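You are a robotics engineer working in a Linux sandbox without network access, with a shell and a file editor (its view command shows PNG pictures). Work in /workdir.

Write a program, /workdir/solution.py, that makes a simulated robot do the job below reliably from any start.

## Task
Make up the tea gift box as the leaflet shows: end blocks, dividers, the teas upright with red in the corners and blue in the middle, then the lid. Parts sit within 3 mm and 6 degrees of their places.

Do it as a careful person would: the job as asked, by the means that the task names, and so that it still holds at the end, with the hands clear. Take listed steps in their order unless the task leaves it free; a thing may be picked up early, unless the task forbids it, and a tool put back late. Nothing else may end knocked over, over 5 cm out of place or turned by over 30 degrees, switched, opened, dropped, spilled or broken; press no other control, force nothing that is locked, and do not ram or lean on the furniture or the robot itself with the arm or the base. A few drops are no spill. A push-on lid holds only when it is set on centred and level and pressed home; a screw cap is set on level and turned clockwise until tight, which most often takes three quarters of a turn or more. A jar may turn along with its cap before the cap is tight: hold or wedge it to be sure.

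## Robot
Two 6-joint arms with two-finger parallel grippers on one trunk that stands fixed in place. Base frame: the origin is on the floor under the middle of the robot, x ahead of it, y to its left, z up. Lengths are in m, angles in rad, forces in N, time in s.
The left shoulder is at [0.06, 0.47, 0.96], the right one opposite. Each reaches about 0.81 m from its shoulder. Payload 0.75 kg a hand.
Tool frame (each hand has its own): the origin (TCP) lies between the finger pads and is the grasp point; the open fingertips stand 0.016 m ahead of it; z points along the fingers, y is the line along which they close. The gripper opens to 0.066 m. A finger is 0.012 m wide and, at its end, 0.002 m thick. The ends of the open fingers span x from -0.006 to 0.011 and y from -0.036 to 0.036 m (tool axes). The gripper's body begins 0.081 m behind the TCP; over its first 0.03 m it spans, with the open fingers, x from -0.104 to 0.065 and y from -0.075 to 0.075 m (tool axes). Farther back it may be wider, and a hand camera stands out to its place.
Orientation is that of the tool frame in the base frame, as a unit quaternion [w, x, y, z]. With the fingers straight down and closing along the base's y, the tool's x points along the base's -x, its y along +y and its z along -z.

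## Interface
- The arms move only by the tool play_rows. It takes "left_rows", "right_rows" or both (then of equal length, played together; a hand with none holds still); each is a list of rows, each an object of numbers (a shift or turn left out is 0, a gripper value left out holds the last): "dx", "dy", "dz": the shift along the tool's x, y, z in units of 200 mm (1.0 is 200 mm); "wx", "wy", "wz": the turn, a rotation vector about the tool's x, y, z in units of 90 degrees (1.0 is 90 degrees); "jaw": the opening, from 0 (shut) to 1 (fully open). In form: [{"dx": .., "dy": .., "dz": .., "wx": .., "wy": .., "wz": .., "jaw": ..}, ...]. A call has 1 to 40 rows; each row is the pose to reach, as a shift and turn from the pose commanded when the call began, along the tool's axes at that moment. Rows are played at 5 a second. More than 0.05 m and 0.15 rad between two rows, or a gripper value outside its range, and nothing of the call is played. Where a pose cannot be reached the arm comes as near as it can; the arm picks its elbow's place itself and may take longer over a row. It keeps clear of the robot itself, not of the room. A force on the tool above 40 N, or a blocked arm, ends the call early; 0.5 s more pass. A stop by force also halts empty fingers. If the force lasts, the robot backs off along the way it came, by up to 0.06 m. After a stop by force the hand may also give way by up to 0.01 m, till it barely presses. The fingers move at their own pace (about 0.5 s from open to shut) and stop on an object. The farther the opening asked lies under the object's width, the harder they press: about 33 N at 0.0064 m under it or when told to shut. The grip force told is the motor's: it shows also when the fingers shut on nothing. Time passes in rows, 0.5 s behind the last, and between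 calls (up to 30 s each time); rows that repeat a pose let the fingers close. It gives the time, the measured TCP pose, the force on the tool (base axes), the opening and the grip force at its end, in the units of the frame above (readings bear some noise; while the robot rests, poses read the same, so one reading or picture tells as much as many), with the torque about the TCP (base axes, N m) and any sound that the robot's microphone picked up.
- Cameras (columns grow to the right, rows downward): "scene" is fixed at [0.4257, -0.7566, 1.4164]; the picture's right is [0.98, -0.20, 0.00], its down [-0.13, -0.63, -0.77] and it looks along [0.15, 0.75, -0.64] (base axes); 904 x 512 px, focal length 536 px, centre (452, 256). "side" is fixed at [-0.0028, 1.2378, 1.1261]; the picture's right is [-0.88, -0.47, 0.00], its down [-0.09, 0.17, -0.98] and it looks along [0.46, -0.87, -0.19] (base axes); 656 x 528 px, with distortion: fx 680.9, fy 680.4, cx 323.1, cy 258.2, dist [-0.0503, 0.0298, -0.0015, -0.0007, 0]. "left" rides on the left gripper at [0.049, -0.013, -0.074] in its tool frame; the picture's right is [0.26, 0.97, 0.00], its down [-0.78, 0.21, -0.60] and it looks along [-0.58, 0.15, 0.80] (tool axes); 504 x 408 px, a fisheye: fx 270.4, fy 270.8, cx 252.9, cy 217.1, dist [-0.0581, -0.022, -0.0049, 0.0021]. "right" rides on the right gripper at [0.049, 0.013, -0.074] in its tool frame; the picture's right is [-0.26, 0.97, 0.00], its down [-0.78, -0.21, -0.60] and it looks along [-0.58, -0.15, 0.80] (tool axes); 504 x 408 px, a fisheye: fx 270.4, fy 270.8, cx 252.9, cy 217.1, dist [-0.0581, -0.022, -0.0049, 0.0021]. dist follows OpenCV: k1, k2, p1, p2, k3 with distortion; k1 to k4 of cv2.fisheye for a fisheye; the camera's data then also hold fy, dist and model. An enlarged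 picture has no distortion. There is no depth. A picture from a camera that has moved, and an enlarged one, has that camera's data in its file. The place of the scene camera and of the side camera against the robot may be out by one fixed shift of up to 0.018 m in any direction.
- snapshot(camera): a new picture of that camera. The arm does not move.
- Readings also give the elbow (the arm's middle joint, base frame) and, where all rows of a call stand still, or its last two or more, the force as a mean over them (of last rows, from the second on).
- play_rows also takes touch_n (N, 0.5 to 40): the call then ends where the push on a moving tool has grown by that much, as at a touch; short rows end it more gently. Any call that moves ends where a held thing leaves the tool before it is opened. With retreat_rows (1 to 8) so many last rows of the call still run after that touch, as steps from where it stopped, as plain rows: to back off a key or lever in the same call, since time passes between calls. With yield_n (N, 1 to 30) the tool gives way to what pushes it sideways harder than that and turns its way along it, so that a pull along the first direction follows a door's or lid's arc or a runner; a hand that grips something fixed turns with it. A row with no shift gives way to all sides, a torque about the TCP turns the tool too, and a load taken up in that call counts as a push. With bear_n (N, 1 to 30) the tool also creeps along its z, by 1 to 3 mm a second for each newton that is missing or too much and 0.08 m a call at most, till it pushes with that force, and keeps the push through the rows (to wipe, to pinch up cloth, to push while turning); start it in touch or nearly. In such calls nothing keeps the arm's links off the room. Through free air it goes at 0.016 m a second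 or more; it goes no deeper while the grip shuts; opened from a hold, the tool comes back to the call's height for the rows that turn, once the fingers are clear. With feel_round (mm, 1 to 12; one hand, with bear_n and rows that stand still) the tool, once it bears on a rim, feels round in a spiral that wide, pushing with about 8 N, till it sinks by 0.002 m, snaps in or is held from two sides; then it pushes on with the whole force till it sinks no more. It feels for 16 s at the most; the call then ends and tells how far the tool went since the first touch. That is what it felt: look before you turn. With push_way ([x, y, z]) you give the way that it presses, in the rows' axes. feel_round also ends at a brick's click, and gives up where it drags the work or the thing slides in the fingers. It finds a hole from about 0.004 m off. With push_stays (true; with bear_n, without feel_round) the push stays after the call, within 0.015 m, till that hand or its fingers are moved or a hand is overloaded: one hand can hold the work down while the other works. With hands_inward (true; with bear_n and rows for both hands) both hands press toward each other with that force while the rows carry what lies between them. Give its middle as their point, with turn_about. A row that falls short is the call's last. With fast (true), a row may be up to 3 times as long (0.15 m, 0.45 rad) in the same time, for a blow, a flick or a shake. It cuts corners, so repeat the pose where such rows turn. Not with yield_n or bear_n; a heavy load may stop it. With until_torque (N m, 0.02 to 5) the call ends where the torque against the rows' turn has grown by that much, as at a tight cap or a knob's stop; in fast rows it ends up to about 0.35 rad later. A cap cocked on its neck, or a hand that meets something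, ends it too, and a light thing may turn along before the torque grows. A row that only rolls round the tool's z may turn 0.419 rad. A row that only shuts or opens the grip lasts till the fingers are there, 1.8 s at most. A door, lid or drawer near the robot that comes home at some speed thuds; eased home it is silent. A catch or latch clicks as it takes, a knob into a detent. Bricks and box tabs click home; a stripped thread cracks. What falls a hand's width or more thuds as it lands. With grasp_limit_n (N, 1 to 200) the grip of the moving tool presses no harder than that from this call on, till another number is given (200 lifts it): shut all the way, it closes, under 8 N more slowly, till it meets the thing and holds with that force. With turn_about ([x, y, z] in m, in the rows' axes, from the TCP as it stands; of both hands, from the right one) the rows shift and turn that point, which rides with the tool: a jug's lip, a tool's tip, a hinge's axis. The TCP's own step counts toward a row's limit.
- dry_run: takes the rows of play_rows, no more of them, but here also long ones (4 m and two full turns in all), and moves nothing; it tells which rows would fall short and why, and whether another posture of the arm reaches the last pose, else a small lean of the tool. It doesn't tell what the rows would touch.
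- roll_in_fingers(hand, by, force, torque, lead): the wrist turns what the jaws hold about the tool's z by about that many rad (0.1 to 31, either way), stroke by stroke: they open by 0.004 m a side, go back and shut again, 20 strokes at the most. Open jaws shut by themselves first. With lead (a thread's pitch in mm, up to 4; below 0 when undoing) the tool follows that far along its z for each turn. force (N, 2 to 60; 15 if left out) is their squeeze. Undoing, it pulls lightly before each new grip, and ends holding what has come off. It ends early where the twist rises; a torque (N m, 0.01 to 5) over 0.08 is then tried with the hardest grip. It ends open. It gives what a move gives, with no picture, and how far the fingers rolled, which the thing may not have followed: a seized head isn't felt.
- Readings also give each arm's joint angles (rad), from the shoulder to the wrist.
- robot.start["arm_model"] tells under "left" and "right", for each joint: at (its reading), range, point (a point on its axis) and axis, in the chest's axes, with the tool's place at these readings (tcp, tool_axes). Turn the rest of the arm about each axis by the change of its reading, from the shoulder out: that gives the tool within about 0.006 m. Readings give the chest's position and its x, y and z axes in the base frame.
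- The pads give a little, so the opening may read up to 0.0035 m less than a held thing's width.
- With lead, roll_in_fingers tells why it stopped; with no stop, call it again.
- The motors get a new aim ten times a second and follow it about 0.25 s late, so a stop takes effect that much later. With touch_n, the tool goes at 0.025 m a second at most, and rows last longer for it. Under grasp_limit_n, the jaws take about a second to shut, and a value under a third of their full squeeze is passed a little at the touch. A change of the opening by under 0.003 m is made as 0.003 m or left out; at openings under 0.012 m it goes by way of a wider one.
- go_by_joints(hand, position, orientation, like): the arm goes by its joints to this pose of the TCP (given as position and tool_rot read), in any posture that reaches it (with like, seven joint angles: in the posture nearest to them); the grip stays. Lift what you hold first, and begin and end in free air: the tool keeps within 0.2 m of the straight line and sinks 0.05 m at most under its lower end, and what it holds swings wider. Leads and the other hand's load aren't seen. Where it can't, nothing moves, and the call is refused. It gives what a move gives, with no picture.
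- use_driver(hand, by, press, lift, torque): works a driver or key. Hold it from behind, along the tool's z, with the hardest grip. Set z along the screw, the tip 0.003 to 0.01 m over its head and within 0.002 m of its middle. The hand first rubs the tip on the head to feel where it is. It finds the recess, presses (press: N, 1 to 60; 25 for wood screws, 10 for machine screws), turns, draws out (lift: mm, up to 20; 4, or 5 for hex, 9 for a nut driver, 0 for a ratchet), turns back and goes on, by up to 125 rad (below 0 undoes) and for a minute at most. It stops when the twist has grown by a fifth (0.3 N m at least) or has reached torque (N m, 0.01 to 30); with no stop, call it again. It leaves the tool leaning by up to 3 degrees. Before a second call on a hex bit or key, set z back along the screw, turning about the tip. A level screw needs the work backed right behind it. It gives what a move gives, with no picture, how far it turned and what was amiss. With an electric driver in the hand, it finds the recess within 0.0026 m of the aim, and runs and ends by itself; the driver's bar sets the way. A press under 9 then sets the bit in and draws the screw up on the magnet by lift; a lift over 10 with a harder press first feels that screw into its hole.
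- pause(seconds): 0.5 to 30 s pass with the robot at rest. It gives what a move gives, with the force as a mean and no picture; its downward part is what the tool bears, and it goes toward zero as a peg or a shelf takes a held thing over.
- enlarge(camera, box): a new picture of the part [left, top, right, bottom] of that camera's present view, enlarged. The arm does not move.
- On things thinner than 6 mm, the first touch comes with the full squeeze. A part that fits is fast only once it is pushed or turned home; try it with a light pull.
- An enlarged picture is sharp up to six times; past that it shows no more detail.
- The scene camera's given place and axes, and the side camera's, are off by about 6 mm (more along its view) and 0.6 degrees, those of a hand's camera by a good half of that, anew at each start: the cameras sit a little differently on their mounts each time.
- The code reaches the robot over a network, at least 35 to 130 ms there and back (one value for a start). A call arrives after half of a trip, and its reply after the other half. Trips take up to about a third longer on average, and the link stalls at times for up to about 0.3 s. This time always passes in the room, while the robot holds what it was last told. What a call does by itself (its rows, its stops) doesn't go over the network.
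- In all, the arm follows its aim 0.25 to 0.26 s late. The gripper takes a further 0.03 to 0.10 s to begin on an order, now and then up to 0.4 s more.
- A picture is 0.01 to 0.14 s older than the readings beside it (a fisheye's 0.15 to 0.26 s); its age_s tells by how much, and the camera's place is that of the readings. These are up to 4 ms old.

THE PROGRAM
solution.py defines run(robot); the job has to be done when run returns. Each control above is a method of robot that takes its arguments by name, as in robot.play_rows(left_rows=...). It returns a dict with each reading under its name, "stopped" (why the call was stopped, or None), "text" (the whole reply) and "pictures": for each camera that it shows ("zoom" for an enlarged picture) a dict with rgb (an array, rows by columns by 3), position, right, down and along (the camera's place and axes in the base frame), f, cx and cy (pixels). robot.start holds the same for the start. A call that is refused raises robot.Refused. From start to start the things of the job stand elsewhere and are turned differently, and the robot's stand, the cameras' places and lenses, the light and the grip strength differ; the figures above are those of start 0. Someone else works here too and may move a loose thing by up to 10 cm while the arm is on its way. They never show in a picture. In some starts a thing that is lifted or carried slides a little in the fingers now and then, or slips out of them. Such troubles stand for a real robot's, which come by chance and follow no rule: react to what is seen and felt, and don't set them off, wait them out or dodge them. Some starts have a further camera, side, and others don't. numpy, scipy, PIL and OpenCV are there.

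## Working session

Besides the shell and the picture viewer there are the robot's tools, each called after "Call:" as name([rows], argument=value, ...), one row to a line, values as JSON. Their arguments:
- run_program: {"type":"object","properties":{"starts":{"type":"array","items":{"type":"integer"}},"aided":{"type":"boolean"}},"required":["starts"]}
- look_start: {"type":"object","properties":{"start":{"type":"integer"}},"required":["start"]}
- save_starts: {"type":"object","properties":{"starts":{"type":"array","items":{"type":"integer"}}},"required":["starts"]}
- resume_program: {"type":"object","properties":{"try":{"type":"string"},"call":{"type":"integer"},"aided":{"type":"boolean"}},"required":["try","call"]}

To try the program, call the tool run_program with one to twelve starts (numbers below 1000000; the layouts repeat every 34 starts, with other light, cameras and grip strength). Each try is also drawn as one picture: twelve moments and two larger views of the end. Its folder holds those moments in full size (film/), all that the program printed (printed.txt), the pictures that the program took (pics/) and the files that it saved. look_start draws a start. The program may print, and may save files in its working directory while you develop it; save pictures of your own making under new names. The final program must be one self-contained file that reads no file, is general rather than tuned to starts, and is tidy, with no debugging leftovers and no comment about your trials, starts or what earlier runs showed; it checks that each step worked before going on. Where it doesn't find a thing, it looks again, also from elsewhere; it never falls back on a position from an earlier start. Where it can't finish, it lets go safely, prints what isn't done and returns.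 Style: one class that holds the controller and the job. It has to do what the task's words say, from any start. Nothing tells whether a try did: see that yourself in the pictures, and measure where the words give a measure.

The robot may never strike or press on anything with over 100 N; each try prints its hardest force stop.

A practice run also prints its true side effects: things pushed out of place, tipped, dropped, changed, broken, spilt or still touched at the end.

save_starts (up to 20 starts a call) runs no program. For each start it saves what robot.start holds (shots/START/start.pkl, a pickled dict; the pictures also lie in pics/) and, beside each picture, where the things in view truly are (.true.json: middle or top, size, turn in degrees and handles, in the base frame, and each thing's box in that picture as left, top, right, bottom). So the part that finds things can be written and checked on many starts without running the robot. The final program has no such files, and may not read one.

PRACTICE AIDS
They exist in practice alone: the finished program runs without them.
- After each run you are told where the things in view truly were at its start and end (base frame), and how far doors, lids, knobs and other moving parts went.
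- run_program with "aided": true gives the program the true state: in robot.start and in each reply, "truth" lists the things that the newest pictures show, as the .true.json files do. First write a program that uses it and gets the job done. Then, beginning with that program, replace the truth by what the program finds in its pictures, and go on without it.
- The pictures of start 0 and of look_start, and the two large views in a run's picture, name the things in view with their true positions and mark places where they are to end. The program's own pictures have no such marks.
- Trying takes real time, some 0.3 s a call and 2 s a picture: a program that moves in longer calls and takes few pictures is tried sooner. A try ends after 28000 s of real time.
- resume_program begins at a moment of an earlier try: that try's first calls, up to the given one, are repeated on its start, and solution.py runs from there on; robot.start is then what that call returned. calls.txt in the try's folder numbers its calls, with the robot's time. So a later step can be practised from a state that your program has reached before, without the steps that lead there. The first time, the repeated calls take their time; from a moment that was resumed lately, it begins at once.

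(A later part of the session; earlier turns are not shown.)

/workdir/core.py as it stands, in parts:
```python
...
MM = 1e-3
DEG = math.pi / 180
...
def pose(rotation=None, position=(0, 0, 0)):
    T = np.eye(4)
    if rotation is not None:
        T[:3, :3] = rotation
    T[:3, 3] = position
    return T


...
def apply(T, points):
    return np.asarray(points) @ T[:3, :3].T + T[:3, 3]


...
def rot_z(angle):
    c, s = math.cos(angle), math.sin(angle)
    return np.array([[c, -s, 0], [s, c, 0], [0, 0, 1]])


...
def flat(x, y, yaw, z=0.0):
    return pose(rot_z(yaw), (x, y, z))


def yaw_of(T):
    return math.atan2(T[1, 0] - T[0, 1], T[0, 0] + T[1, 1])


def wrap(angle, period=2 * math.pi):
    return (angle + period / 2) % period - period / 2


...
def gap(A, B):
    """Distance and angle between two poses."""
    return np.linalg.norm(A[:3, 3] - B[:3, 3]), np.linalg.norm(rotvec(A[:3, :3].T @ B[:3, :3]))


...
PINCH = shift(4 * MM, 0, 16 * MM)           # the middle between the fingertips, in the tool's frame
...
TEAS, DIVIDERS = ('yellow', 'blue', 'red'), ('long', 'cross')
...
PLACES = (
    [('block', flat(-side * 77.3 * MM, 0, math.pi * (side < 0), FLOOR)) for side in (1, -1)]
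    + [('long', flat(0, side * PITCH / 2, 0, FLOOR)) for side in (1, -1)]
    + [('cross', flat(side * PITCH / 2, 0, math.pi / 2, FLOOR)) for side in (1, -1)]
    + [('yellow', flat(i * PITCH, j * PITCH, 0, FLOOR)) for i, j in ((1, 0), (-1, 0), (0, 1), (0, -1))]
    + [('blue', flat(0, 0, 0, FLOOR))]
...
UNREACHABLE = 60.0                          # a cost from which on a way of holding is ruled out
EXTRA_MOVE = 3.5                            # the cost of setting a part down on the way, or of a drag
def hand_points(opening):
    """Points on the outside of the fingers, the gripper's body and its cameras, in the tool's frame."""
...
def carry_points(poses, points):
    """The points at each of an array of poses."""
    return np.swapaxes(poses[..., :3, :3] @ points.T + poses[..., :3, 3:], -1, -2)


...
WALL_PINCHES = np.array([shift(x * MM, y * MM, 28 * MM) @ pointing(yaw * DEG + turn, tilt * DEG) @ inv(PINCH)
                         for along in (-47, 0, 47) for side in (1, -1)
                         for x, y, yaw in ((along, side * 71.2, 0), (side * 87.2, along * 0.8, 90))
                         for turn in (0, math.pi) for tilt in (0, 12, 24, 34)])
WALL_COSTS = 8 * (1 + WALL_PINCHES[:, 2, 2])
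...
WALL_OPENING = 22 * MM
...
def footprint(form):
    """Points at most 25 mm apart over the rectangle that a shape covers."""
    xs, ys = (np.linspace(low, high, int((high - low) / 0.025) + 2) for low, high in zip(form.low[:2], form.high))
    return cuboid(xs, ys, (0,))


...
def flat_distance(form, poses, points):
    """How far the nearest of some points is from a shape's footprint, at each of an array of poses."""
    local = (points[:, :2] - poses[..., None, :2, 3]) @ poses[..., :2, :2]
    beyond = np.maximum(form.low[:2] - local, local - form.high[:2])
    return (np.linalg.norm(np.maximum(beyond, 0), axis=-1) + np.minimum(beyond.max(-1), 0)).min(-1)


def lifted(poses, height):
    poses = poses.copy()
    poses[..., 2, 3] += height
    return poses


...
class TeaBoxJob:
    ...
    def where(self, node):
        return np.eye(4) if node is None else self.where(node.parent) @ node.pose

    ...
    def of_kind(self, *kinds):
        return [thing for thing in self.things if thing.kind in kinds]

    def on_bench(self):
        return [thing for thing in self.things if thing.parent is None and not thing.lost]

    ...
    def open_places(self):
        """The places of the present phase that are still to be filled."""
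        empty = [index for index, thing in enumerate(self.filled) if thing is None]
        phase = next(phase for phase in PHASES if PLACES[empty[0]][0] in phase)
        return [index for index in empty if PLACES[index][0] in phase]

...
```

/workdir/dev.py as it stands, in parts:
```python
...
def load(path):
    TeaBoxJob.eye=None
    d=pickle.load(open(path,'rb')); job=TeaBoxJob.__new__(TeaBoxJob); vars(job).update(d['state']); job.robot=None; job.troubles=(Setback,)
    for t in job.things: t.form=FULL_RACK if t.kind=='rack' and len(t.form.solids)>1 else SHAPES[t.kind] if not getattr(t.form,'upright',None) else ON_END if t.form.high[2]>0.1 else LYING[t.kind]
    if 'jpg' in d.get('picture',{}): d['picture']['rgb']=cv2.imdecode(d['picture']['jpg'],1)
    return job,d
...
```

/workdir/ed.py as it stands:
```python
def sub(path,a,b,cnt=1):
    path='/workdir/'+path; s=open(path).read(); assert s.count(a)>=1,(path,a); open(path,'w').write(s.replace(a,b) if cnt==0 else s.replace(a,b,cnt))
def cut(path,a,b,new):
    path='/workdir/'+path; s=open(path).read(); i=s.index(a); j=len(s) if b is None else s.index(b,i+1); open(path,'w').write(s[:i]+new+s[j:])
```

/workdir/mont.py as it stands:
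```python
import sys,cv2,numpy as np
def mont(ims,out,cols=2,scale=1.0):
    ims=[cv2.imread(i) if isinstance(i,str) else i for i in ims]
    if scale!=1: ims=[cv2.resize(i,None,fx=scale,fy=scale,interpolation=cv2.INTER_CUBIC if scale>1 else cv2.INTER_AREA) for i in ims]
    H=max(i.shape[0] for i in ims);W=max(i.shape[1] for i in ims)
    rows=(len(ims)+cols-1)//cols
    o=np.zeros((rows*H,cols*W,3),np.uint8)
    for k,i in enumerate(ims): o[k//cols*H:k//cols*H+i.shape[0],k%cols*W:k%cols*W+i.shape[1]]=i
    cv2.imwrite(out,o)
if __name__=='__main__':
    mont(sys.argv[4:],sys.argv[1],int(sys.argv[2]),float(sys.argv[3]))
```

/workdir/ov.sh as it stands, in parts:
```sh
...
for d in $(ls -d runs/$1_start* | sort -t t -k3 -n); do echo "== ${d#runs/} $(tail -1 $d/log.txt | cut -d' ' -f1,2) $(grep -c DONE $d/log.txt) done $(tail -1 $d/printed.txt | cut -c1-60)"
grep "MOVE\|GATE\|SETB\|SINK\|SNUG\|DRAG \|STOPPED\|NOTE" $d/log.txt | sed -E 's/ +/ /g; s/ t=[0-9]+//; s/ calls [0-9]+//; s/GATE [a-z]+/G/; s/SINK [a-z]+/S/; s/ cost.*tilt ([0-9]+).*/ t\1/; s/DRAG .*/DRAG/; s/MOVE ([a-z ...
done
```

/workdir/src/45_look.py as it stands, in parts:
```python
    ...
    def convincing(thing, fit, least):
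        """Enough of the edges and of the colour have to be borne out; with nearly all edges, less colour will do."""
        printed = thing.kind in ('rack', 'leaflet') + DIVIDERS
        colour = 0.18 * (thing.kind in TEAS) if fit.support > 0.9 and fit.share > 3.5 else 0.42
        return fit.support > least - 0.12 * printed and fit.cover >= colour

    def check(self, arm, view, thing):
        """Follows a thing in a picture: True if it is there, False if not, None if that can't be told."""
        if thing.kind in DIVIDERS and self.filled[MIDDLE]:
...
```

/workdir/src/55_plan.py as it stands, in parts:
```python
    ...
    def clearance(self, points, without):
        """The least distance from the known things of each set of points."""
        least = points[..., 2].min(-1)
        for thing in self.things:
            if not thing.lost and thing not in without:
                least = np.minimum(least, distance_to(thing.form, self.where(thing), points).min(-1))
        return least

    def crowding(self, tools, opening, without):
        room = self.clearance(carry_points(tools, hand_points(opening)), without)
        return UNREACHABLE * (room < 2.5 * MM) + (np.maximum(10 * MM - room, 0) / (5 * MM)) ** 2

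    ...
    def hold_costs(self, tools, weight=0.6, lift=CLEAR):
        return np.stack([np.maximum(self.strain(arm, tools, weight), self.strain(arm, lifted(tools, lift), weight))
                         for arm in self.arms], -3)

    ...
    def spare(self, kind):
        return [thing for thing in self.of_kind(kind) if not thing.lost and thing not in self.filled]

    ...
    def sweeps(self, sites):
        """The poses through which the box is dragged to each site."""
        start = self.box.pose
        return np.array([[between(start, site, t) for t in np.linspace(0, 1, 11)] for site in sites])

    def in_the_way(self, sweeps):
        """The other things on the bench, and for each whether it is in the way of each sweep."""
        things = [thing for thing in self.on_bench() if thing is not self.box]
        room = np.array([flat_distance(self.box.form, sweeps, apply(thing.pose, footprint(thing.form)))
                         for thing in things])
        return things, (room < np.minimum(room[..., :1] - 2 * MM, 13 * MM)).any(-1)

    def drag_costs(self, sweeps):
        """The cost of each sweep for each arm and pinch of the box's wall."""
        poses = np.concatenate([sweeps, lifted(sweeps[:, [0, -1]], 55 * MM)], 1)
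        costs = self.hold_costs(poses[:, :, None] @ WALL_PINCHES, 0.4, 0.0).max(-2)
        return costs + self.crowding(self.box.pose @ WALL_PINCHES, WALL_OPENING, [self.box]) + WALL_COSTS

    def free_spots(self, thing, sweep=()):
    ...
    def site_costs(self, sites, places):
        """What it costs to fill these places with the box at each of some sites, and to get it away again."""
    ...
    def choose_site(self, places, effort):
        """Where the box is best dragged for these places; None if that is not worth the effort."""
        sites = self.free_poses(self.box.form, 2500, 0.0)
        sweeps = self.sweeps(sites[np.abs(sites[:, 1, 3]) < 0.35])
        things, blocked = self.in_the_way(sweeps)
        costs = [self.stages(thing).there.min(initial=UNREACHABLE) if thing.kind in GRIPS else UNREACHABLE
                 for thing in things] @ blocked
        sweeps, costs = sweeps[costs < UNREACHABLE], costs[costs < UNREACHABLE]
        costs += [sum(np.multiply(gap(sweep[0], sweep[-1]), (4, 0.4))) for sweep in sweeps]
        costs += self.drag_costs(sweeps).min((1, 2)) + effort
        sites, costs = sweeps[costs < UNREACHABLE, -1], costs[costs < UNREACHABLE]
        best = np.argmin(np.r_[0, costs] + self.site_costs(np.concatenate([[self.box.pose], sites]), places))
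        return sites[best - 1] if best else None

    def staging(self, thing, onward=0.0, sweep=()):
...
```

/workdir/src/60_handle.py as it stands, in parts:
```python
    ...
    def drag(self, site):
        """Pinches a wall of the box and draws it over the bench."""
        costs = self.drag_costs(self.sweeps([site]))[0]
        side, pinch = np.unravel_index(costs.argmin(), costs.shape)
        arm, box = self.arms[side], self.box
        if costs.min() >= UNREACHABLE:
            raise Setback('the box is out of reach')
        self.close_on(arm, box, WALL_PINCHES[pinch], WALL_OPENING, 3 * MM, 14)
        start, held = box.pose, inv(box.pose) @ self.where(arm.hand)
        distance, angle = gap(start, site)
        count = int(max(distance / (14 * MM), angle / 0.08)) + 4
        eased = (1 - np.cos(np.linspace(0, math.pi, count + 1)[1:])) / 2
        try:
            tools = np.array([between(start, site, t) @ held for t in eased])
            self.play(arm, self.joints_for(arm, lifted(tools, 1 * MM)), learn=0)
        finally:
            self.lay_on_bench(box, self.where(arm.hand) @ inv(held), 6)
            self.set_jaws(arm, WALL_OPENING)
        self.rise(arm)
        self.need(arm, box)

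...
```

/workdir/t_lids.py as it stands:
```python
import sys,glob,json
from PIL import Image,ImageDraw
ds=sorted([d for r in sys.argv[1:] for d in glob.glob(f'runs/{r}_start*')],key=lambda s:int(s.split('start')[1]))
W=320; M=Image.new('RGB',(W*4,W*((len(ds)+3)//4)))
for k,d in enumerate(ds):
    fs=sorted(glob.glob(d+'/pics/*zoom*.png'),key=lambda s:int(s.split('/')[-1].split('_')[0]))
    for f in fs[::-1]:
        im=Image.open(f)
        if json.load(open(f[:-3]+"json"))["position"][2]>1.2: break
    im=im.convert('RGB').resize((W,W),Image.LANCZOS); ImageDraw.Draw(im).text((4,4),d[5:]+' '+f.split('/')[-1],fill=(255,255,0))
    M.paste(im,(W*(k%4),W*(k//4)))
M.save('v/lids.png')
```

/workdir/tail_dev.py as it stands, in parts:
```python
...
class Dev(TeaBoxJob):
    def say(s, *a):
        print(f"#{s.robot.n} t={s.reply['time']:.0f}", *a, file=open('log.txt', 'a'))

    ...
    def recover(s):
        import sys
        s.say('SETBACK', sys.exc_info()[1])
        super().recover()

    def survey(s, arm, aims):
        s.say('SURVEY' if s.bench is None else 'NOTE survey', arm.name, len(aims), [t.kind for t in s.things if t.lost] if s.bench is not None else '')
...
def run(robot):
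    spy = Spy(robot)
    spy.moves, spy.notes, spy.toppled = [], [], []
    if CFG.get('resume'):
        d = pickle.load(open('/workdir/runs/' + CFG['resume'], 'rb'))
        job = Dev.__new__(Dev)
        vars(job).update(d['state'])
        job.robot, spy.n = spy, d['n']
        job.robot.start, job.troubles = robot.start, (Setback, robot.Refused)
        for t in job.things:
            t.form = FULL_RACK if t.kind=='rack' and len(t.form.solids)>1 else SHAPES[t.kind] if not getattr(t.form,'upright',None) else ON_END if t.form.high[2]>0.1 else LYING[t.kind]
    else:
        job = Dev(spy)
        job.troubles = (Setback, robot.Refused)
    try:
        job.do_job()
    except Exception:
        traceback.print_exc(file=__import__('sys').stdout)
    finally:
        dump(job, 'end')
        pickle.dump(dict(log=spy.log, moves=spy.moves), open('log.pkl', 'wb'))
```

View /workdir/v/one.png

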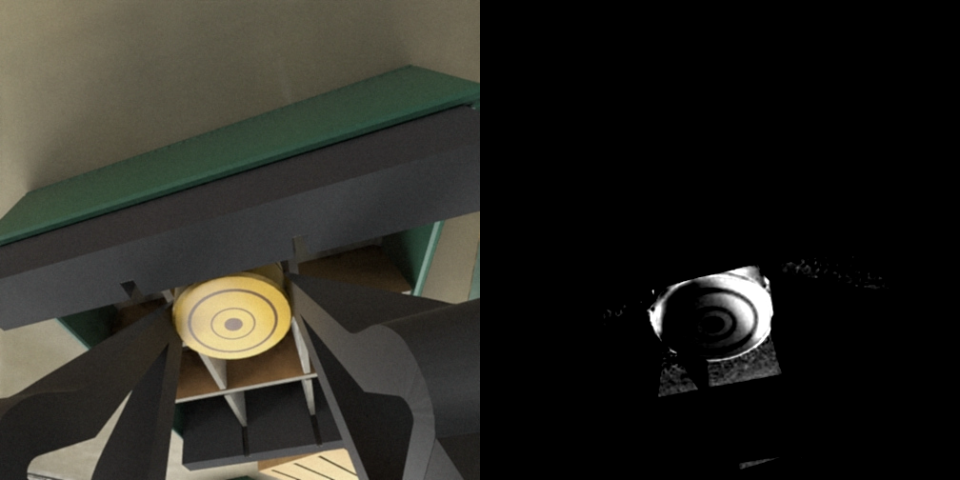

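```bash
cd /workdir && python - <<'E'
from ed import sub, cut
sub('src/45_look.py','''        """Enough of the edges and of the colour have to be borne out; with nearly all edges, less colour will do."""
        printed = thing.kind in ('rack', 'leaflet') + DIVIDERS
        colour = 0.18 * (thing.kind in TEAS) if fit.support > 0.9 and fit.share > 3.5 else 0.42
''','''        """Enough of the edges and of the colour have to be borne out; with nearly all edges, less colour will do.

        Of a tea in the box little more than its top shows, whose sheen takes the colour away.
        """
        printed, tea = thing.kind in ('rack', 'leaflet') + DIVIDERS, thing.kind in TEAS
        colour = 0.15 * tea if fit.support > 0.9 and fit.share > (1.5 if tea and thing.parent else 3.5) else 0.42
''')
sub('src/55_plan.py','''        return [thing for thing in self.of_kind(kind) if not thing.lost and thing not in self.filled]''',
'''        return [thing for thing in self.of_kind(kind) if not (thing.lost or thing.form.upright or thing in self.filled)]''')
sub('src/55_plan.py','np.linspace(0, 1, 11)] for site in sites])','np.linspace(0, 1, 21)] for site in sites])')
sub('src/55_plan.py','''        poses = np.concatenate([sweeps, lifted(sweeps[:, [0, -1]], 55 * MM)], 1)
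        costs = self.hold_costs(poses[:, :, None] @ WALL_PINCHES, 0.4, 0.0).max(-2)
        return costs + self.crowding(self.box.pose @ WALL_PINCHES, WALL_OPENING, [self.box]) + WALL_COSTS
''','''        poses = np.concatenate([sweeps[:, ::2], lifted(sweeps[:, [0, -1]], 55 * MM)], 1)
        costs = self.hold_costs(poses[:, :, None] @ WALL_PINCHES, 0.4, 0.0).max(-2)
        return costs + self.crowding(self.box.pose @ WALL_PINCHES, WALL_OPENING, [self.box]) + WALL_COSTS

    def brush_costs(self, sweep):
        """Rules out the pinches in which the hand would brush, along a sweep, what stays on the bench."""
        gone = [thing for thing in self.things if thing is self.box or thing.parent is self.box]
        gone += [thing for thing, blocked in zip(*self.in_the_way(sweep[None])) if blocked[0]]
        room = self.clearance(carry_points(sweep[:, None] @ WALL_PINCHES, hand_points(WALL_OPENING)), gone)
        return UNREACHABLE * (room < np.minimum(room[0] - 2 * MM, 10 * MM)).any(0)
''')
sub('src/55_plan.py','''        costs += [sum(np.multiply(gap(sweep[0], sweep[-1]), (4, 0.4))) for sweep in sweeps]
        costs += self.drag_costs(sweeps).min((1, 2)) + effort
        sites, costs = sweeps[costs < UNREACHABLE, -1], costs[costs < UNREACHABLE]
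        best = np.argmin(np.r_[0, costs] + self.site_costs(np.concatenate([[self.box.pose], sites]), places))
        return sites[best - 1] if best else None
''','''        costs += [effort + sum(np.multiply(gap(sweep[0], sweep[-1]), (4, 0.4))) for sweep in sweeps]
        costs = costs[:, None] + self.drag_costs(sweeps).min(1)
        sweeps, costs = sweeps[costs.min(1) < UNREACHABLE], costs[costs.min(1) < UNREACHABLE]
        here, *there = self.site_costs(np.concatenate([[self.box.pose], sweeps[:, -1]]), places)
        site, least = None, here
        for k in np.argsort(costs.min(1) + there):
            if costs[k].min() + there[k] < least:
                cost = (costs[k] + self.brush_costs(sweeps[k])).min()
                if cost < UNREACHABLE and cost + there[k] < least:
                    site, least = sweeps[k, -1], cost + there[k]
        return site
''')
sub('src/60_handle.py','''        costs = self.drag_costs(self.sweeps([site]))[0]
''','''        sweeps = self.sweeps([site])
        costs = self.drag_costs(sweeps)[0] + self.brush_costs(sweeps[0])
''')
sub('tail_dev.py','''        job = Dev(spy)
        job.troubles = (Setback, robot.Refused)
''','''        job = Dev(spy)
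''')
sub('tail_dev.py','''        s.say('SETBACK', sys.exc_info()[1])
''','''        s.say('SETBACK', sys.exc_info()[1])
        if isinstance(sys.exc_info()[1], ValueError):
            traceback.print_exc(limit=-2, file=sys.stdout)
''')
E
cat > t_drag.py <<'E'
from dev import *
job,d=load('runs/041_start146/st/look0044.pkl')
places=job.open_places()
site=flat(0.6215,-0.1925,115.48*DEG)
site=None
import re
for k in range(3):
    t=time.time(); s=job.choose_site(places,0.5*EXTRA_MOVE); print(time.time()-t, None if s is None else (s[:2,3],yaw_of(s)/DEG))
    if s is not None:
        sw=job.sweeps([s]); c=job.drag_costs(sw)[0]; b=job.brush_costs(sw[0]); print(c.min(),(c+b).min(),(b>0).sum())
E
grep "DRAG " runs/041_start146/log.txt; python t_drag.py
```

```text
#44 t=94 DRAG [0.59 0.03] 83.06662189648411 -> [ 0.63 -0.19] 115.4876624251124
4.691767692565918 (array([ 0.61, -0.23]), 110.0558556017265)
1.630467960460769 1.630467960460769 9
4.701811075210571 (array([ 0.58, -0.23]), 86.6737159981059)
1.630467960460769 1.8422816225922696 28
4.511250019073486 (array([ 0.59, -0.07]), 108.17496168320459)
1.630467960460769 1.630467960460769 10
```

```bash
cd /workdir && cat > t_drag.py <<'E'
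from dev import *
job,d=load('runs/041_start146/st/look0044.pkl')
j2,_=load('runs/041_start146/st/look0060.pkl')
print(j2.box.pose[:2,3],yaw_of(j2.box.pose)/DEG)
for s in (flat(0.627,-0.194,115.49*DEG),):
    sw=job.sweeps([s]); c=job.drag_costs(sw)[0]; b=job.brush_costs(sw[0])
    side,p=np.unravel_index(c.argmin(),c.shape); print(c.min(),b[p],(c+b).min(), (WALL_PINCHES[p]@PINCH)[:3,3]/MM)
    gone=[job.box]
    print((job.clearance(carry_points(sw[0][:, None] @ WALL_PINCHES, hand_points(WALL_OPENING)), gone)[:,p]/MM))
    for t in job.on_bench():
        if t.kind=='block': print(t.pose[:2,3], flat_distance(job.box.form, sw, apply(t.pose, footprint(t.form)))/MM)
E
python t_drag.py
```

```text
[ 0.63 -0.19] 117.99221608154903
1.630467960460769 60.0 1.8422816225922696 [-47.   71.2  28. ]
[11.66 11.66 14.56 19.16 23.17 23.11 23.11 19.97 20.05 22.76 13.09  4.98 -0.03 -0.03 -0.03 -0.03 -0.2  -1.61 -2.93 -4.18 -4.95]
[0.46 0.01] [[ 39.85  43.29  48.44  52.87  55.73  55.54  55.47  54.94  55.77  54.68  55.23  55.03  54.97  56.05  55.38  57.77  63.28  71.21  80.89  91.77 103.51]]
[ 0.55 -0.25] [[135.58 123.55 111.18  98.5   85.54  72.35  59.41  47.12  36.07  27.73  24.86  24.18  23.62  21.52  22.25  19.88  20.25  18.7   17.96  17.27  16.09]]
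```

```bash
cd /workdir && cat t_true.py; python t_true.py <<E
135 389 -16 -57 347 46 431 -81 409 -5 376 2 369 -31 402 -38 376 -83 428 9 454 -29 350 -43 388 -19 362 21 323 -4 415 -56 402 47
136 466 -41 77 484 34 450 -117 444 -35 462 -63 490 -45 472 -18 502 -99 477 5 524 -6 421 -31 467 -40 513 -51 410 -78 457 -87 433 17
137 437 -16 162 510 -39 363 7 443 7 458 -23 429 -38 414 -8 466 -75 480 -30 378 -47 391 -1 436 -16 421 -61 406 43 449 28 495 15
138 364 -8 85 371 67 359 -85 341 -7 363 -33 388 -11 366 14 415 34 360 -57 407 -60 367 38 363 -9 411 -12 313 -53 317 -5 321 42
139 438 -30 -83 447 -106 428 47 461 -27 434 -6 414 -32 440 -53 397 -83 431 17 490 -71 444 -76 439 -31 483 -24 385 12 391 -35 480 24
140 391 -15 164 317 6 465 -38 383 -38 413 -22 397 7 368 -9 450 15 378 -60 360 43 404 30 391 -15 347 0 420 -74 436 -28 331 -47
141 440 72 42 498 123 383 20 456 54 458 87 425 89 423 56 444 139 476 103 436 5 471 37 440 73 408 107 507 66 407 40 374 77
142 441 -36 127 395 26 488 -97 460 -22 428 -17 423 -50 456 -55 451 30 470 -75 378 -27 412 3 441 -36 479 -8 432 -102 404 -65 508 -46
143 387 -100 -12 463 -118 312 -85 393 -78 365 -96 383 -124 411 -106 333 -137 378 -147 443 -64 342 -90 388 -100 397 -55 423 -156 434 -110 351 -43
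144 478 -22 54 433 -85 524 39 459 -9 465 -42 498 -37 492 -4 468 43 442 5 414 -33 517 -51 478 -22 507 16 544 -13 452 -61 489 -89
145 420 -23 -114 451 46 388 -94 441 -33 430 -2 398 -14 410 -45 443 -87 438 19 395 39 462 -42 418 -24 376 -4 480 0 399 -66 356 -49
E
python t_lids.py 041
```

```text
import sys,math,numpy as np
# lines: start | box x y yaw | 15 pairs (mm) in the order printed: 2 blocks, long cross long cross, 9 teas
def rot(a): return np.array([[math.cos(a),-math.sin(a)],[math.sin(a),math.cos(a)]])
kinds='B B L C L C r y r y b y r y r'.split()
nom={'B':[(77.3,0),(-77.3,0)],'L':[(0,23.5),(0,-23.5)],'C':[(23.5,0),(-23.5,0)],'b':[(0,0)],
     'r':[(i*47,j*47) for i in(1,-1) for j in(1,-1)],'y':[(47,0),(-47,0),(0,47),(0,-47)]}
for l in sys.stdin:
    v=[float(x) for x in l.split()]
    if not v: continue
    s,b,yaw,p=int(v[0]),np.array(v[1:3]),math.radians(v[3]),np.array(v[4:]).reshape(-1,2)
    q=(p-b)@rot(yaw); e=np.array([min((q[i]-n for n in np.array(nom[k])),key=np.linalg.norm) for i,k in enumerate(kinds)])
    d=np.linalg.norm(e,axis=1); i=d.argmax()
    print(s,f'max {d[i]:.1f} ({kinds[i]} {e[i].round(1)}) next {np.sort(d)[-2]:.1f} mean offset {e.mean(0).round(1)}')
135 max 3.2 (b [ 2.  -2.5]) next 2.8 mean offset [ 1.2 -1. ]
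136 max 2.8 (r [ 2.1 -1.8]) next 1.8 mean offset [ 0.3 -1. ]
137 max 2.6 (y [2.2 1.4]) next 1.8 mean offset [1.1 0.2]
138 max 2.3 (r [-2.3 -0.1]) next 2.2 mean offset [-1.1 -0.2]
139 max 1.9 (r [-1.5  1.3]) next 1.7 mean offset [-0.4 -0.3]
140 max 3.3 (r [2.9 1.7]) next 2.4 mean offset [0.2 0.4]
141 max 2.6 (r [-1.2 -2.3]) next 2.0 mean offset [ 0.1 -0.5]
142 max 2.8 (r [-1.9 -2.1]) next 1.6 mean offset [-0.5 -0.5]
143 max 2.0 (B [ 0.8 -1.8]) next 1.9 mean offset [ 0.8 -0.4]
144 max 2.1 (y [ 0.7 -2. ]) next 1.9 mean offset [-0.2 -1.2]
145 max 2.9 (r [ 2.8 -0.9]) next 2.2 mean offset [ 1.1 -0.6]
```

View /workdir/v/lids.png

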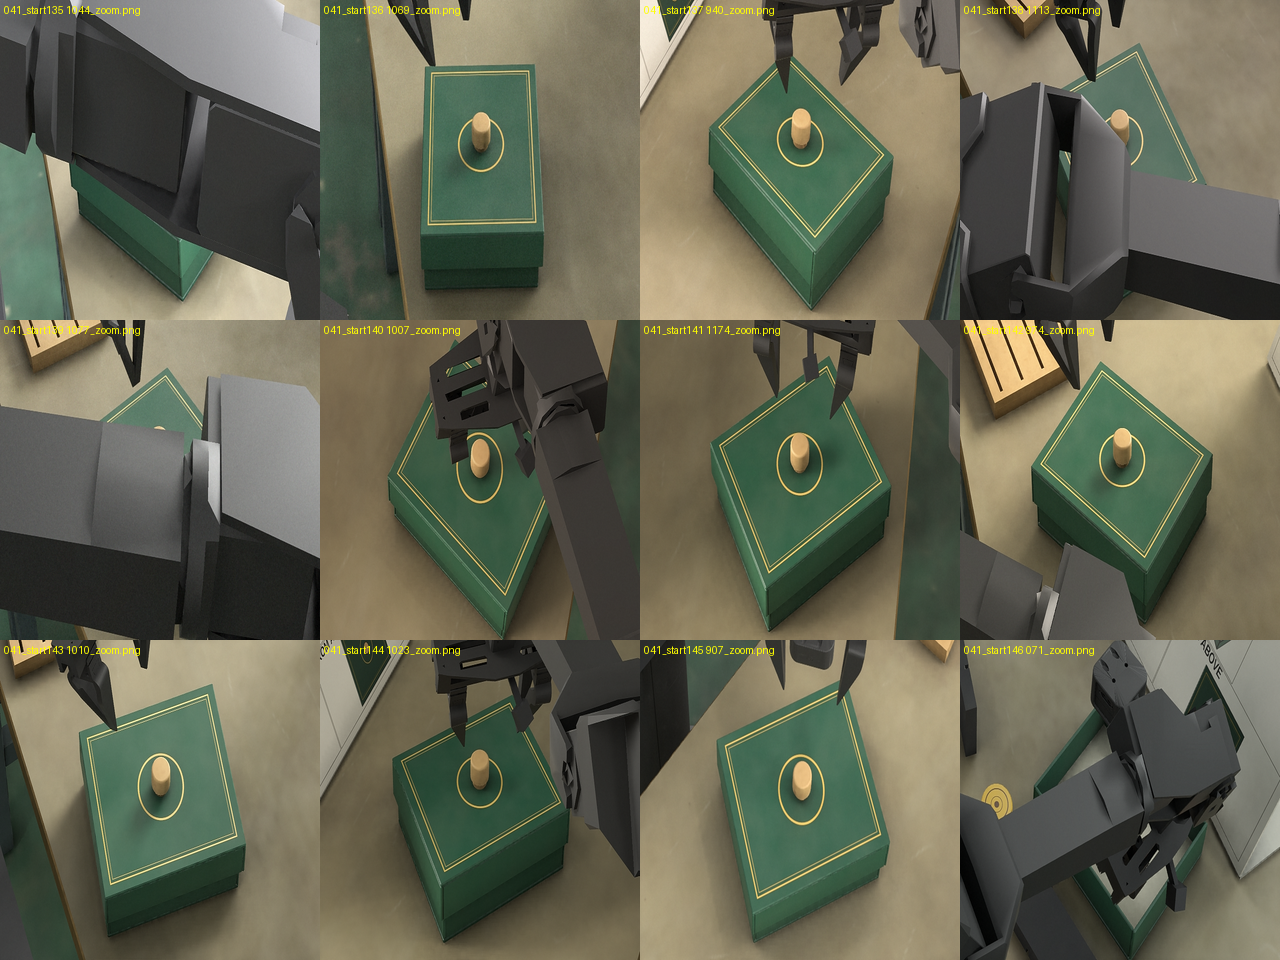

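```bash
cd /workdir && for s in 135 136 140 142 145; do echo "== $s"; grep VIEW runs/041_start$s/log.txt | sed -n '6p;11p;15p' | sed -E 's/ t=[0-9]+ +/ /; s/ +/ /g; s/\[ /[/g; s/\[([-0-9.]+) ([-0-9.]+) [^]]*\]/\1,\2/g; s/ \|//g'; grep "TRIM" runs/041_start$s/log.txt | sed -E 's/#[0-9]+ t=[0-9]+ TRIM //; s/ +/ /g; s/\[ /[/g;s/([0-9]\.[0-9])[0-9]/\1/g' | awk '{printf "%s; ", $0}'; echo; done; grep -l TRUE runs/*/log.txt | tail -20
```

```text
== 135
#430 VIEW blo -0.5,0. blo -0.2,0.2 lon -0.5,0.5 lon 0.1,0.4 cro 1.1,1.7 cro 0.1,-0.
#758 VIEW blo 1.1,-0.9 blo -0.1,0.7 lon -0.3,-0.3 lon 0.,-0.8 cro -0.2,0.2 cro -0.3,-0.1 yel -0.5,-0.7 yel -1.6,0.8 yel 0.,-0.5 yel 0.2,-0.8 blu -1.4,-1.8
#950 VIEW blo 3.1,-0.9 blo 0.1,0.3 lon -0.3,-0.3 lon 0.,-0.8 cro -0.3,0.2 cro -0.3,-0.1 yel -0.4,-0.7 yel -1.3,1. yel -0.4,-0.6 yel 0.3,-0.7 blu -0.6,-1.4 red -0.,0.8 red -1.6,-0. red -1.1,-1. red -0.3,0.7
cross 0 [0.2 -0.1] [0.2 -0.1 4.0]; cross 1 [0.5 0.9] [-0.2 0.7 2.1]; yellow 0 [-0.0 0.6] [-0.0 0.6 0.5]; yellow 1 [-1.6 -1.7] [0.7 0.1 3.6]; yellow 3 [1.5 -1.9] [0.2 0.8 6.5]; yellow 4 [-0.1 -0.9] [-0.1 -0.4 8.9]; blue 4 [-1.0 0.9 ] [-0.0 1.1 17.9]; red 2 [0.2 -1.9] [0.1 -0.2 8.8 ]; red 1 [-0.1 -1.5] [0.2 -0.6 16.3]; red 0 [0.0 0.2] [0.0 0.2 16.9]; red 1 [1.4 -0.6] [-0.2 -0.3 20.3]; 
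== 136
#403 VIEW blo 0.5,-0.2 blo -0.6,-1.1 lon -0.5,-0.4 lon -0.5,-0.6 cro 0.2,0. cro 0.6,-0.5
#769 VIEW blo -0.1,-0.1 blo 0.6,0.3 lon 0.1,-0.1 lon -0.8,0.1 cro -0.2,-0.5 cro 0.3,0.6 yel -0.5,-0.1 yel -1.,-0.5 yel 0.5,-0.5 yel 0.1,0.3 blu 1.1,-0.4
#974 VIEW blo 0.,-0.7 blo 0.7,0.4 lon 0.,-0.1 lon -0.9,0.1 cro -0.2,-0.5 cro 0.3,0.6 yel 0.1,-0.2 yel 0.6,-0.2 yel 0.3,-0.8 yel -0.,0.1 blu 1.,-0.5 red 1.7,-0.7 red 0.5,-1.5 red -1.,-0.2 red -1.1,-0.6
cross 2 [-0.4 1.6] [0.2 -0.1 1. ]; cross 0 [-0.5 -0.1] [-0.5 -0.1 0.9]; yellow 1 [1.9 -1.3] [0.2 -0.2 3.5]; yellow 0 [-0.2 -0.6] [-0.2 -0.6 3.7]; yellow 3 [-0.6 -0.5] [0.3 0.0 1. ]; yellow 1 [-1.1 0.0] [-0.7 0.1 8. ]; blue 1 [-0.4 0.7] [0.3 -0.4 15. ]; red 1 [-0.4 -0.8] [-0.4 -0.6 8.9]; red 2 [1.1 -0.4] [-0.2 0.1 12.4]; red 1 [2.4 -1.4] [0.1 -0.2 13.0]; red 4 [1.2 0.4] [-0.1 -0.8 12.5]; 
== 140
#429 VIEW blo -0.,0.1 blo -0.6,-0.2 lon -0.2,-0.1 lon -0.,-0.2 cro -0.8,-0.4 cro 0.4,-0.5
#720 VIEW blo -0.3,-0.7 blo -0.4,-0.4 lon -0.7,0.2 lon -0.9,-0.6 cro -0.5,-0.4 cro 0.2,-0.8 yel 0.5,-0.2 yel 0.1,0.2 yel -0.5,0.3 yel 0.1,-0.8 blu 0.5,-0.3
#915 VIEW blo 0.3,0.4 blo 0.,0.1 lon -0.7,0.2 lon -0.9,-0.6 cro -0.5,-0.5 cro 0.2,-0.8 yel 0.6,0.3 yel 1.4,1.4 yel -0.4,0.1 yel 0.2,-0.1 blu 0.4,-0.3 red -0.6,-1.1 red -1.3,-0.8 red 0.1,-1.1 red -0.7,-0.9
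cross 5 [0.6 -2.5] [0.8 -1.1 2.9]; cross 0 [-0.3 0.2] [-0.3 0.2 3.1]; yellow 3 [0.8 -0.2] [0.2 -0.3 4.1]; yellow 1 [-0.5 0.6] [-0.2 0.7 9.6]; yellow 0 [0.1 0.4] [0.1 0.4 0.9]; yellow 4 [1.1 -0.6] [0.7 0.1 3.7]; blue 1 [1.4 -0.4] [0.6 -0.3 12.1]; red 0 [0.2 -0.3] [0.2 -0.3 6.6]; red 5 [-1.1 1.0] [-0.1 -0.5 11.5]; red 0 [0.5 -0.3] [0.5 -0.3 20.1]; red 2 [1.3 -0.7 ] [0.4 0.3 21.6]; 
== 142
#414 VIEW blo -0.1,-0.6 blo -0.2,1.2 lon 0.1,0.5 lon -0.2,0.3 cro -0.8,0. cro -0.8,-0.4
#696 VIEW blo 0.3,-0.5 blo 0.,0.6 lon 0.6,0.6 lon 0.2,-1. cro 0.6,-0. cro 0.2,-0.1 yel 1.8,1.2 yel -1.4,-0.7 yel -0.,-0.8 yel 0.3,0.3 blu -0.4,0.6
#883 VIEW blo -0.2,-0.7 blo -0.1,0. lon 0.5,0.6 lon 0.2,-1. cro 0.6,0. cro 0.2,-0.1 yel 1.7,1.2 yel -1.3,-0.7 yel 0.2,-1. yel 0.,0.3 blu 0.1,0.1 red -1.2,-1.1 red -1.,-0.3 red 0.9,-0.8 red 0.5,-0.7
cross 1 [0.2 -1.1] [0.1 -0.6 1.2]; cross 1 [0.2 -0.8] [0.0 -0.0 0.7]; yellow 0 [-0.2 -0.1] [-0.2 -0.1 0.7 ]; yellow 2 [1.7 2.4] [-0.0 -0.4 13.0]; yellow 0 [0.5 0.2] [0.5 0.2 0.4]; yellow 1 [1. -0.6] [0.3 -0.0 0.8]; blue 0 [-0.0 0.3] [-0.0 0.3 15.2]; red 2 [-0.5 -0.6] [-0.3 0. 13.0]; red 3 [0.8 2.2] [0.1 -0.6 8.9]; red 1 [0.6 0.4] [-0.1 -0.0 20.3]; red 3 [1.5 1.1] [0.3 -0.0 19.4]; 
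== 145
#367 VIEW blo -1.3,-0.2 blo 0.7,0.5 lon 0.4,0.4 lon 0.4,0.4 cro -0.6,0. cro -0.1,1.2
#631 VIEW blo -0.6,0.3 blo -0.3,0.8 lon 0.5,0.2 lon 0.5,0.6 cro -0.7,0.1 cro -0.1,0.8 yel -1.,0.2 yel -1.,1.2 yel -0.2,0.5 yel -0.5,0.4 blu -0.9,0.8
#818 VIEW blo -1.2,0.4 blo 1.1,0.9 lon 0.5,0.2 lon 0.4,0.6 cro -0.7,0.1 cro -0.2,0.8 yel -0.6,0.5 yel -1.,1.1 yel -0.3,0.3 yel -0.6,0.2 blu -0.4,1.5 red 0.4,0.1 red -1.4,0.1 red -2.1,0.3 red -2.,-0.4
cross 0 [0.2 -0.3] [0.2 -0.3 3.2]; cross 6 [-2.6 -0.6] [-1.8 0.3 2.8]; yellow 3 [-1.4 -0.2 ] [0.1 -0.4 5.1]; yellow 0 [-0.2 0.6] [-0.2 0.6 0.9]; yellow 1 [-1.3 -1.3] [-0.5 -0.2 4.2 ]; yellow 2 [-0.6 -0.8 ] [-0.5 0.3 3.9]; blue 2 [0.7 -0.6] [-0.3 0.6 16.3]; red 1 [-0.8 -0.1] [-0.1 -0.2 8.5 ]; red 2 [0.0 -0.8] [-0.3 -0.7 17.2]; red 1 [-0.9 -1.4] [-0.3 -0.5 12.3]; red 1 [-1.8 0.7] [-0.3 -0.0 20.8 ]; 
runs/029_start80/log.txt
runs/029_start81/log.txt
runs/029_start82/log.txt
runs/029_start83/log.txt
runs/030_start80/log.txt
runs/030_start84/log.txt
runs/031_start85/log.txt
runs/031_start86/log.txt
runs/031_start87/log.txt
runs/031_start88/log.txt
runs/031_start89/log.txt
runs/031_start90/log.txt
runs/031_start91/log.txt
runs/031_start92/log.txt
runs/031_start93/log.txt
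runs/031_start94/log.txt
runs/031_start95/log.txt
runs/031_start96/log.txt
runs/032_start86/log.txt
runs/032_start90/log.txt
```

```bash
cd /workdir && ls runs/041_start135 runs/041_start135/film | head -40; grep TRUE runs/031_start85/log.txt | tail -2 | cut -c1-900; python - <<'E'
import pickle
d=pickle.load(open('runs/031_start85/log.pkl','rb'))
for e in d['log'][::-1]:
    if e.get('truth'): print(e['n'],e['truth'] if not isinstance(e['truth'],dict) else e['truth']['things'][:2]); break
E
```

```text
runs/041_start135:
calls.txt
film
film.png
log.pkl
log.txt
pics
printed.txt
solution.py
st

runs/041_start135/film:
00_0s.png
01_55s.png
02_88s.png
03_139s.png
04_206s.png
05_257s.png
06_363s.png
07_453s.png
08_619s.png
09_847s.png
10_940s.png
11_1073s.png
#876 t=846 TRUE groove [-78.2   0.5  32. ] y0 t0 | groove [77.2 -0.4 32. ] y0 t0 | long d [-1.4 23.2 22. ] y0 t0 | cross  [22.1  0.5 22. ] y0 t0 | long d [ -1.6 -22.9  22. ] y0 t0 | cross  [-25.1  -0.3  22. ] y-1 t0 | little [-47.9  46.5  30. ] y-2 t0 | tea tu [46.1 -0.2 30. ] y-33 t0 | little [-49.4 -46.7  30. ] y0 t0 | tea tu [ -0.2 -46.1  30. ] y-37 t0 | little [-3.   0.2 30. ] y0 t0 | tea tu [ 0.3 47.1 30. ] y-41 t0 | little [ 45.  -45.2  30. ] y0 t0 | tea tu [-49.    1.4  30. ] y-17 t0 | little [45.4 46.9 30. ] y-1 t0
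#918 t=895 TRUE groove [-77.2  -0.6  32. ] y0 t0 | groove [76.2 -0.3 32. ] y0 t1 | long d [-1.4 23.2 22. ] y0 t0 | cross  [22.  -0.5 22. ] y0 t0 | long d [ -1.7 -23.9  22. ] y0 t0 | cross  [-25.1  -0.3  22. ] y-1 t0 | little [-47.9  46.5  30. ] y-2 t0 | tea tu [46.1 -0.2 30. ] y-33 t0 | little [-49.4 -46.7  30. ] y0 t0 | tea tu [ -0.2 -46.1  30. ] y-37 t0 | little [-2.   0.1 30. ] y0 t0 | tea tu [ 0.3 47.1 30. ] y-41 t0 | little [ 44.9 -46.2  30. ] y0 t0 | tea tu [-49.    1.4  30. ] y-17 t0 | little [45.4 46.9 30. ] y-1 t0
919 [{'name': 'tea gift box', 'centre': [0.352, -0.002, 0.76], 'size': [0.177, 0.145, 0.04], 'yaw': 94.0, 'tilt': 0, 'foot_top_z': [0.74, 0.78]}, {'name': 'grooved end block', 'centre': [0.358, -0.079, 0.772], 'size': [0.016, 0.137, 0.056], 'yaw': -86.0, 'tilt': 0, 'foot_top_z': [0.744, 0.8]}, {'name': 'grooved end block', 'centre': [0.347, 0.074, 0.772], 'size': [0.016, 0.137, 0.056], 'yaw': 94.0, 'tilt': 1, 'foot_top_z': [0.744, 0.8]}, {'name': 'long divider', 'centre': [0.329, -0.005, 0.762], 'size': [0.148, 0.003, 0.036], 'yaw': -86.0, 'tilt': 0, 'foot_top_z': [0.744, 0.78]}, {'name': 'cross divider', 'centre': [0.351, 0.02, 0.762], 'size': [0.137, 0.003, 0.036], 'yaw': 4.0, 'tilt': 0, 'foot_top_z': [0.744, 0.78]}, {'name': 'long divider', 'centre': [0.376, -0.002, 0.762], 'size': [0.148, 0.003, 0.036], 'yaw': -86.0, 'tilt': 0, 'foot_top_z': [0.744, 0.78]}, {'name': 'cross divider', 'centre': [0.354, -0.027, 0.762], 'size': [0.137, 0.003, 0.036], 'yaw': 3.0, 'tilt': 0, 'foot_top_z': [0.744, 0.78]}, {'name': 'little tea carton', 'centre': [0.309, -0.053, 0.77], 'size': [0.041, 0.041, 0.053], 'yaw': 2.0, 'tilt': 0, 'foot_top_z': [0.744, 0.797]}, {'name': 'tea tube', 'centre': [0.349, 0.044, 0.77], 'size': [0.041, 0.041, 0.053], 'yaw': -29.0, 'tilt':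 0, 'foot_top_z': [0.744, 0.797]}, {'name': 'little tea carton', 'centre': [0.402, -0.048, 0.77], 'size': [0.041, 0.041, 0.053], 'yaw': 94.0, 'tilt': 0, 'foot_top_z': [0.744, 0.797]}, {'name': 'tea tube', 'centre': [0.398, 0.001, 0.77], 'size': [0.041, 0.041, 0.053], 'yaw': 57.0, 'tilt': 0, 'foot_top_z': [0.744, 0.797]}, {'name': 'little tea carton', 'centre': [0.352, -0.004, 0.77], 'size': [0.041, 0.041, 0.053], 'yaw': -86.0, 'tilt': 0, 'foot_top_z': [0.744, 0.797]}, {'name': 'tea tube', 'centre': [0.305, -0.005, 0.77], 'size': [0.041, 0.041, 0.053], 'yaw': 53.0, 'tilt': 0, 'foot_top_z': [0.744, 0.797]}, {'name': 'little tea carton', 'centre': [0.395, 0.046, 0.77], 'size': [0.041, 0.041, 0.053], 'yaw': -176.0, 'tilt': 0, 'foot_top_z': [0.744, 0.797]}, {'name': 'tea tube', 'centre': [0.354, -0.051, 0.77], 'size': [0.041, 0.041, 0.053], 'yaw': 167.0, 'tilt': 0, 'foot_top_z': [0.744, 0.797]}, {'name': 'little tea carton', 'centre': [0.302, 0.04, 0.77], 'size': [0.041, 0.041, 0.053], 'yaw': 3.0, 'tilt': 0, 'foot_top_z': [0.744, 0.797]}]
```

```bash
cd /workdir && cat > true041.txt <<E
135 389 -16 -57 347 46 431 -81 409 -5 376 2 369 -31 402 -38 376 -83 428 9 454 -29 350 -43 388 -19 362 21 323 -4 415 -56 402 47
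136 466 -41 77 484 34 450 -117 444 -35 462 -63 490 -45 472 -18 502 -99 477 5 524 -6 421 -31 467 -40 513 -51 410 -78 457 -87 433 17
137 437 -16 162 510 -39 363 7 443 7 458 -23 429 -38 414 -8 466 -75 480 -30 378 -47 391 -1 436 -16 421 -61 406 43 449 28 495 15
138 364 -8 85 371 67 359 -85 341 -7 363 -33 388 -11 366 14 415 34 360 -57 407 -60 367 38 363 -9 411 -12 313 -53 317 -5 321 42
139 438 -30 -83 447 -106 428 47 461 -27 434 -6 414 -32 440 -53 397 -83 431 17 490 -71 444 -76 439 -31 483 -24 385 12 391 -35 480 24
140 391 -15 164 317 6 465 -38 383 -38 413 -22 397 7 368 -9 450 15 378 -60 360 43 404 30 391 -15 347 0 420 -74 436 -28 331 -47
141 440 72 42 498 123 383 20 456 54 458 87 425 89 423 56 444 139 476 103 436 5 471 37 440 73 408 107 507 66 407 40 374 77
142 441 -36 127 395 26 488 -97 460 -22 428 -17 423 -50 456 -55 451 30 470 -75 378 -27 412 3 441 -36 479 -8 432 -102 404 -65 508 -46
143 387 -100 -12 463 -118 312 -85 393 -78 365 -96 383 -124 411 -106 333 -137 378 -147 443 -64 342 -90 388 -100 397 -55 423 -156 434 -110 351 -43
144 478 -22 54 433 -85 524 39 459 -9 465 -42 498 -37 492 -4 468 43 442 5 414 -33 517 -51 478 -22 507 16 544 -13 452 -61 489 -89
145 420 -23 -114 451 46 388 -94 441 -33 430 -2 398 -14 410 -45 443 -87 438 19 395 39 462 -42 418 -24 376 -4 480 0 399 -66 356 -49
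E
cat > t_cmp.py <<'E'
from dev import *
run=sys.argv[1]
rows=[]
for l in open(f'true{run}.txt'):
    v=[float(x) for x in l.split()]
    s,b,yaw,p=int(v[0]),np.array(v[1:3]),v[3]*DEG,np.array(v[4:]).reshape(-1,2)
    steps=sorted(glob.glob(f'runs/{run}_start{s}/st/step*.pkl'))
    job,_=load(steps[-1]); end,_=load(f'runs/{run}_start{s}/st/end.pkl')
    if abs(wrap(yaw-yaw_of(end.box.pose)))>1.5: yaw+=math.pi
    q=(p-b)@rot_z(yaw)[:2,:2]
    E=[];T=[]
    for i,(k,P) in enumerate(PLACES[:15]):
        n=P[:2,3]/MM; t=q[np.linalg.norm(q-n,axis=1).argmin()]-n; e=job.filled[i].pose[:2,3]/MM-n
        rows.append((s,i,*n,*t,*e)); E.append(e);T.append(t)
    E,T=np.array(E),np.array(T)
    print(s,'mean true',T.mean(0),'mean est',E.mean(0),'resid sd',(T-E-(T-E).mean(0)).std(0),'max est %.1f'%np.linalg.norm(E[6:],axis=1).max(), 'lid turn %.0f'%(wrap(yaw_of(end.filled[15].pose))/DEG))
R=np.array(rows)
for name,idx in dict(block=(0,1),long=(2,3),cross=(4,5),yellow=(6,7,8,9),blue=(10,),red=(11,12,13,14)).items():
    r=R[np.isin(R[:,1],idx)]; sg=np.where(np.abs(r[:,2:4])>1,np.sign(r[:,2:4]),1)
    print(name,'true ms',(r[:,4:6]**2).mean(0),'outward',(r[:,4:6]*sg).mean(0),'est ms',(r[:,6:]**2).mean(0),'outward',(r[:,6:]*sg).mean(0),'diff ms',((r[:,4:6]-r[:,6:])**2).mean(0))
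E
python t_cmp.py 041
```

```text
135 mean true [ 1.23 -1.04] mean est [ 0.6  -0.35] resid sd [0.86 0.42] max est 1.7 lid turn 0
136 mean true [ 0.3  -1.02] mean est [-0.01 -0.41] resid sd [0.73 0.36] max est 1.8 lid turn 180
137 mean true [-1.06 -0.2 ] mean est [-0.29 -0.13] resid sd [0.59 0.32] max est 1.9 lid turn -180
138 mean true [-1.12 -0.23] mean est [-0.82  0.5 ] resid sd [0.76 0.37] max est 2.5 lid turn 180
139 mean true [-0.45 -0.35] mean est [ 0.44 -0.14] resid sd [0.57 0.31] max est 1.7 lid turn -0
140 mean true [-0.23 -0.41] mean est [-0.06  0.04] resid sd [0.56 0.63] max est 2.0 lid turn 180
141 mean true [ 0.12 -0.47] mean est [-0.04 -0.62] resid sd [0.49 0.65] max est 2.4 lid turn 180
142 mean true [-0.45 -0.49] mean est [-0.26  0.05] resid sd [0.42 0.63] max est 2.1 lid turn -180
143 mean true [-0.84  0.43] mean est [0.15 0.31] resid sd [0.66 0.47] max est 1.7 lid turn 0
144 mean true [0.23 1.16] mean est [0.5  0.75] resid sd [0.7  0.39] max est 1.7 lid turn 0
145 mean true [-1.08  0.62] mean est [-0.76  0.15] resid sd [0.47 0.39] max est 2.1 lid turn 180
block true ms [0.76 0.98] outward [-0.37 -0.32] est ms [0.93 0.38] outward [-0.25 -0.13] diff ms [0.48 0.36]
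long true ms [0.93 0.52] outward [-0.2   0.08] est ms [0.49 0.23] outward [-0.2   0.04] diff ms [1.51 0.39]
cross true ms [0.9  0.65] outward [-0.02 -0.36] est ms [0.61 0.15] outward [ 0.16 -0.01] diff ms [1.16 0.58]
yellow true ms [0.91 1.07] outward [-0.13 -0.06] est ms [0.56 0.74] outward [0.03 0.01] diff ms [0.37 0.29]
blue true ms [1.18 1.  ] outward [0.02 0.02] est ms [0.74 0.56] outward [0.27 0.23] diff ms [0.5  0.45]
red true ms [1.77 1.09] outward [0.11 0.2 ] est ms [1.   0.68] outward [0.27 0.26] diff ms [0.52 0.54]
```

```bash
cd /workdir && ls v | head -50; ls start0/pics
```

```text
a.png
a1.png
b.png
fail114.pkl
fail120.pkl
fail127.pkl
fail133.pkl
fail148.pkl
fail167.pkl
fail34.pkl
fail46.pkl
fail50.pkl
lidleaf.pkl
lids.png
m0.png
m12.png
m18.png
m24.png
m30.png
m6.png
moves.npy
one.png
p1.err
p1.txt
p2.txt
rackviews.pkl
rackviews2.pkl
s0.png
s1.png
s2.png
s3.png
seq.png
tea.npy
two.png
000_left.json
000_left.png
000_right.json
000_right.png
000_scene.json
000_scene.png
000_side.json
000_side.png
```

```bash
cd /workdir && ls runs/041_start146/pics | head -30; python - <<'E'
import cv2,glob,numpy as np
fs=sorted(glob.glob('runs/041_start146/pics/*zoom.png'))[:9]
ims=[cv2.resize(cv2.imread(f),(400,372)) for f in fs]
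cv2.imwrite('v/seq.png',np.vstack([np.hstack(ims[i:i+3]) for i in (0,3,6)]))
E
```

```text
000_left.json
000_left.png
000_right.json
000_right.png
000_scene.json
000_scene.png
000_side.json
000_side.png
007_zoom.json
007_zoom.png
011_zoom.json
011_zoom.png
014_zoom.json
014_zoom.png
018_zoom.json
018_zoom.png
023_zoom.json
023_zoom.png
026_zoom.json
026_zoom.png
030_zoom.json
030_zoom.png
033_zoom.json
033_zoom.png
037_zoom.json
037_zoom.png
042_zoom.json
042_zoom.png
047_zoom.json
047_zoom.png
```

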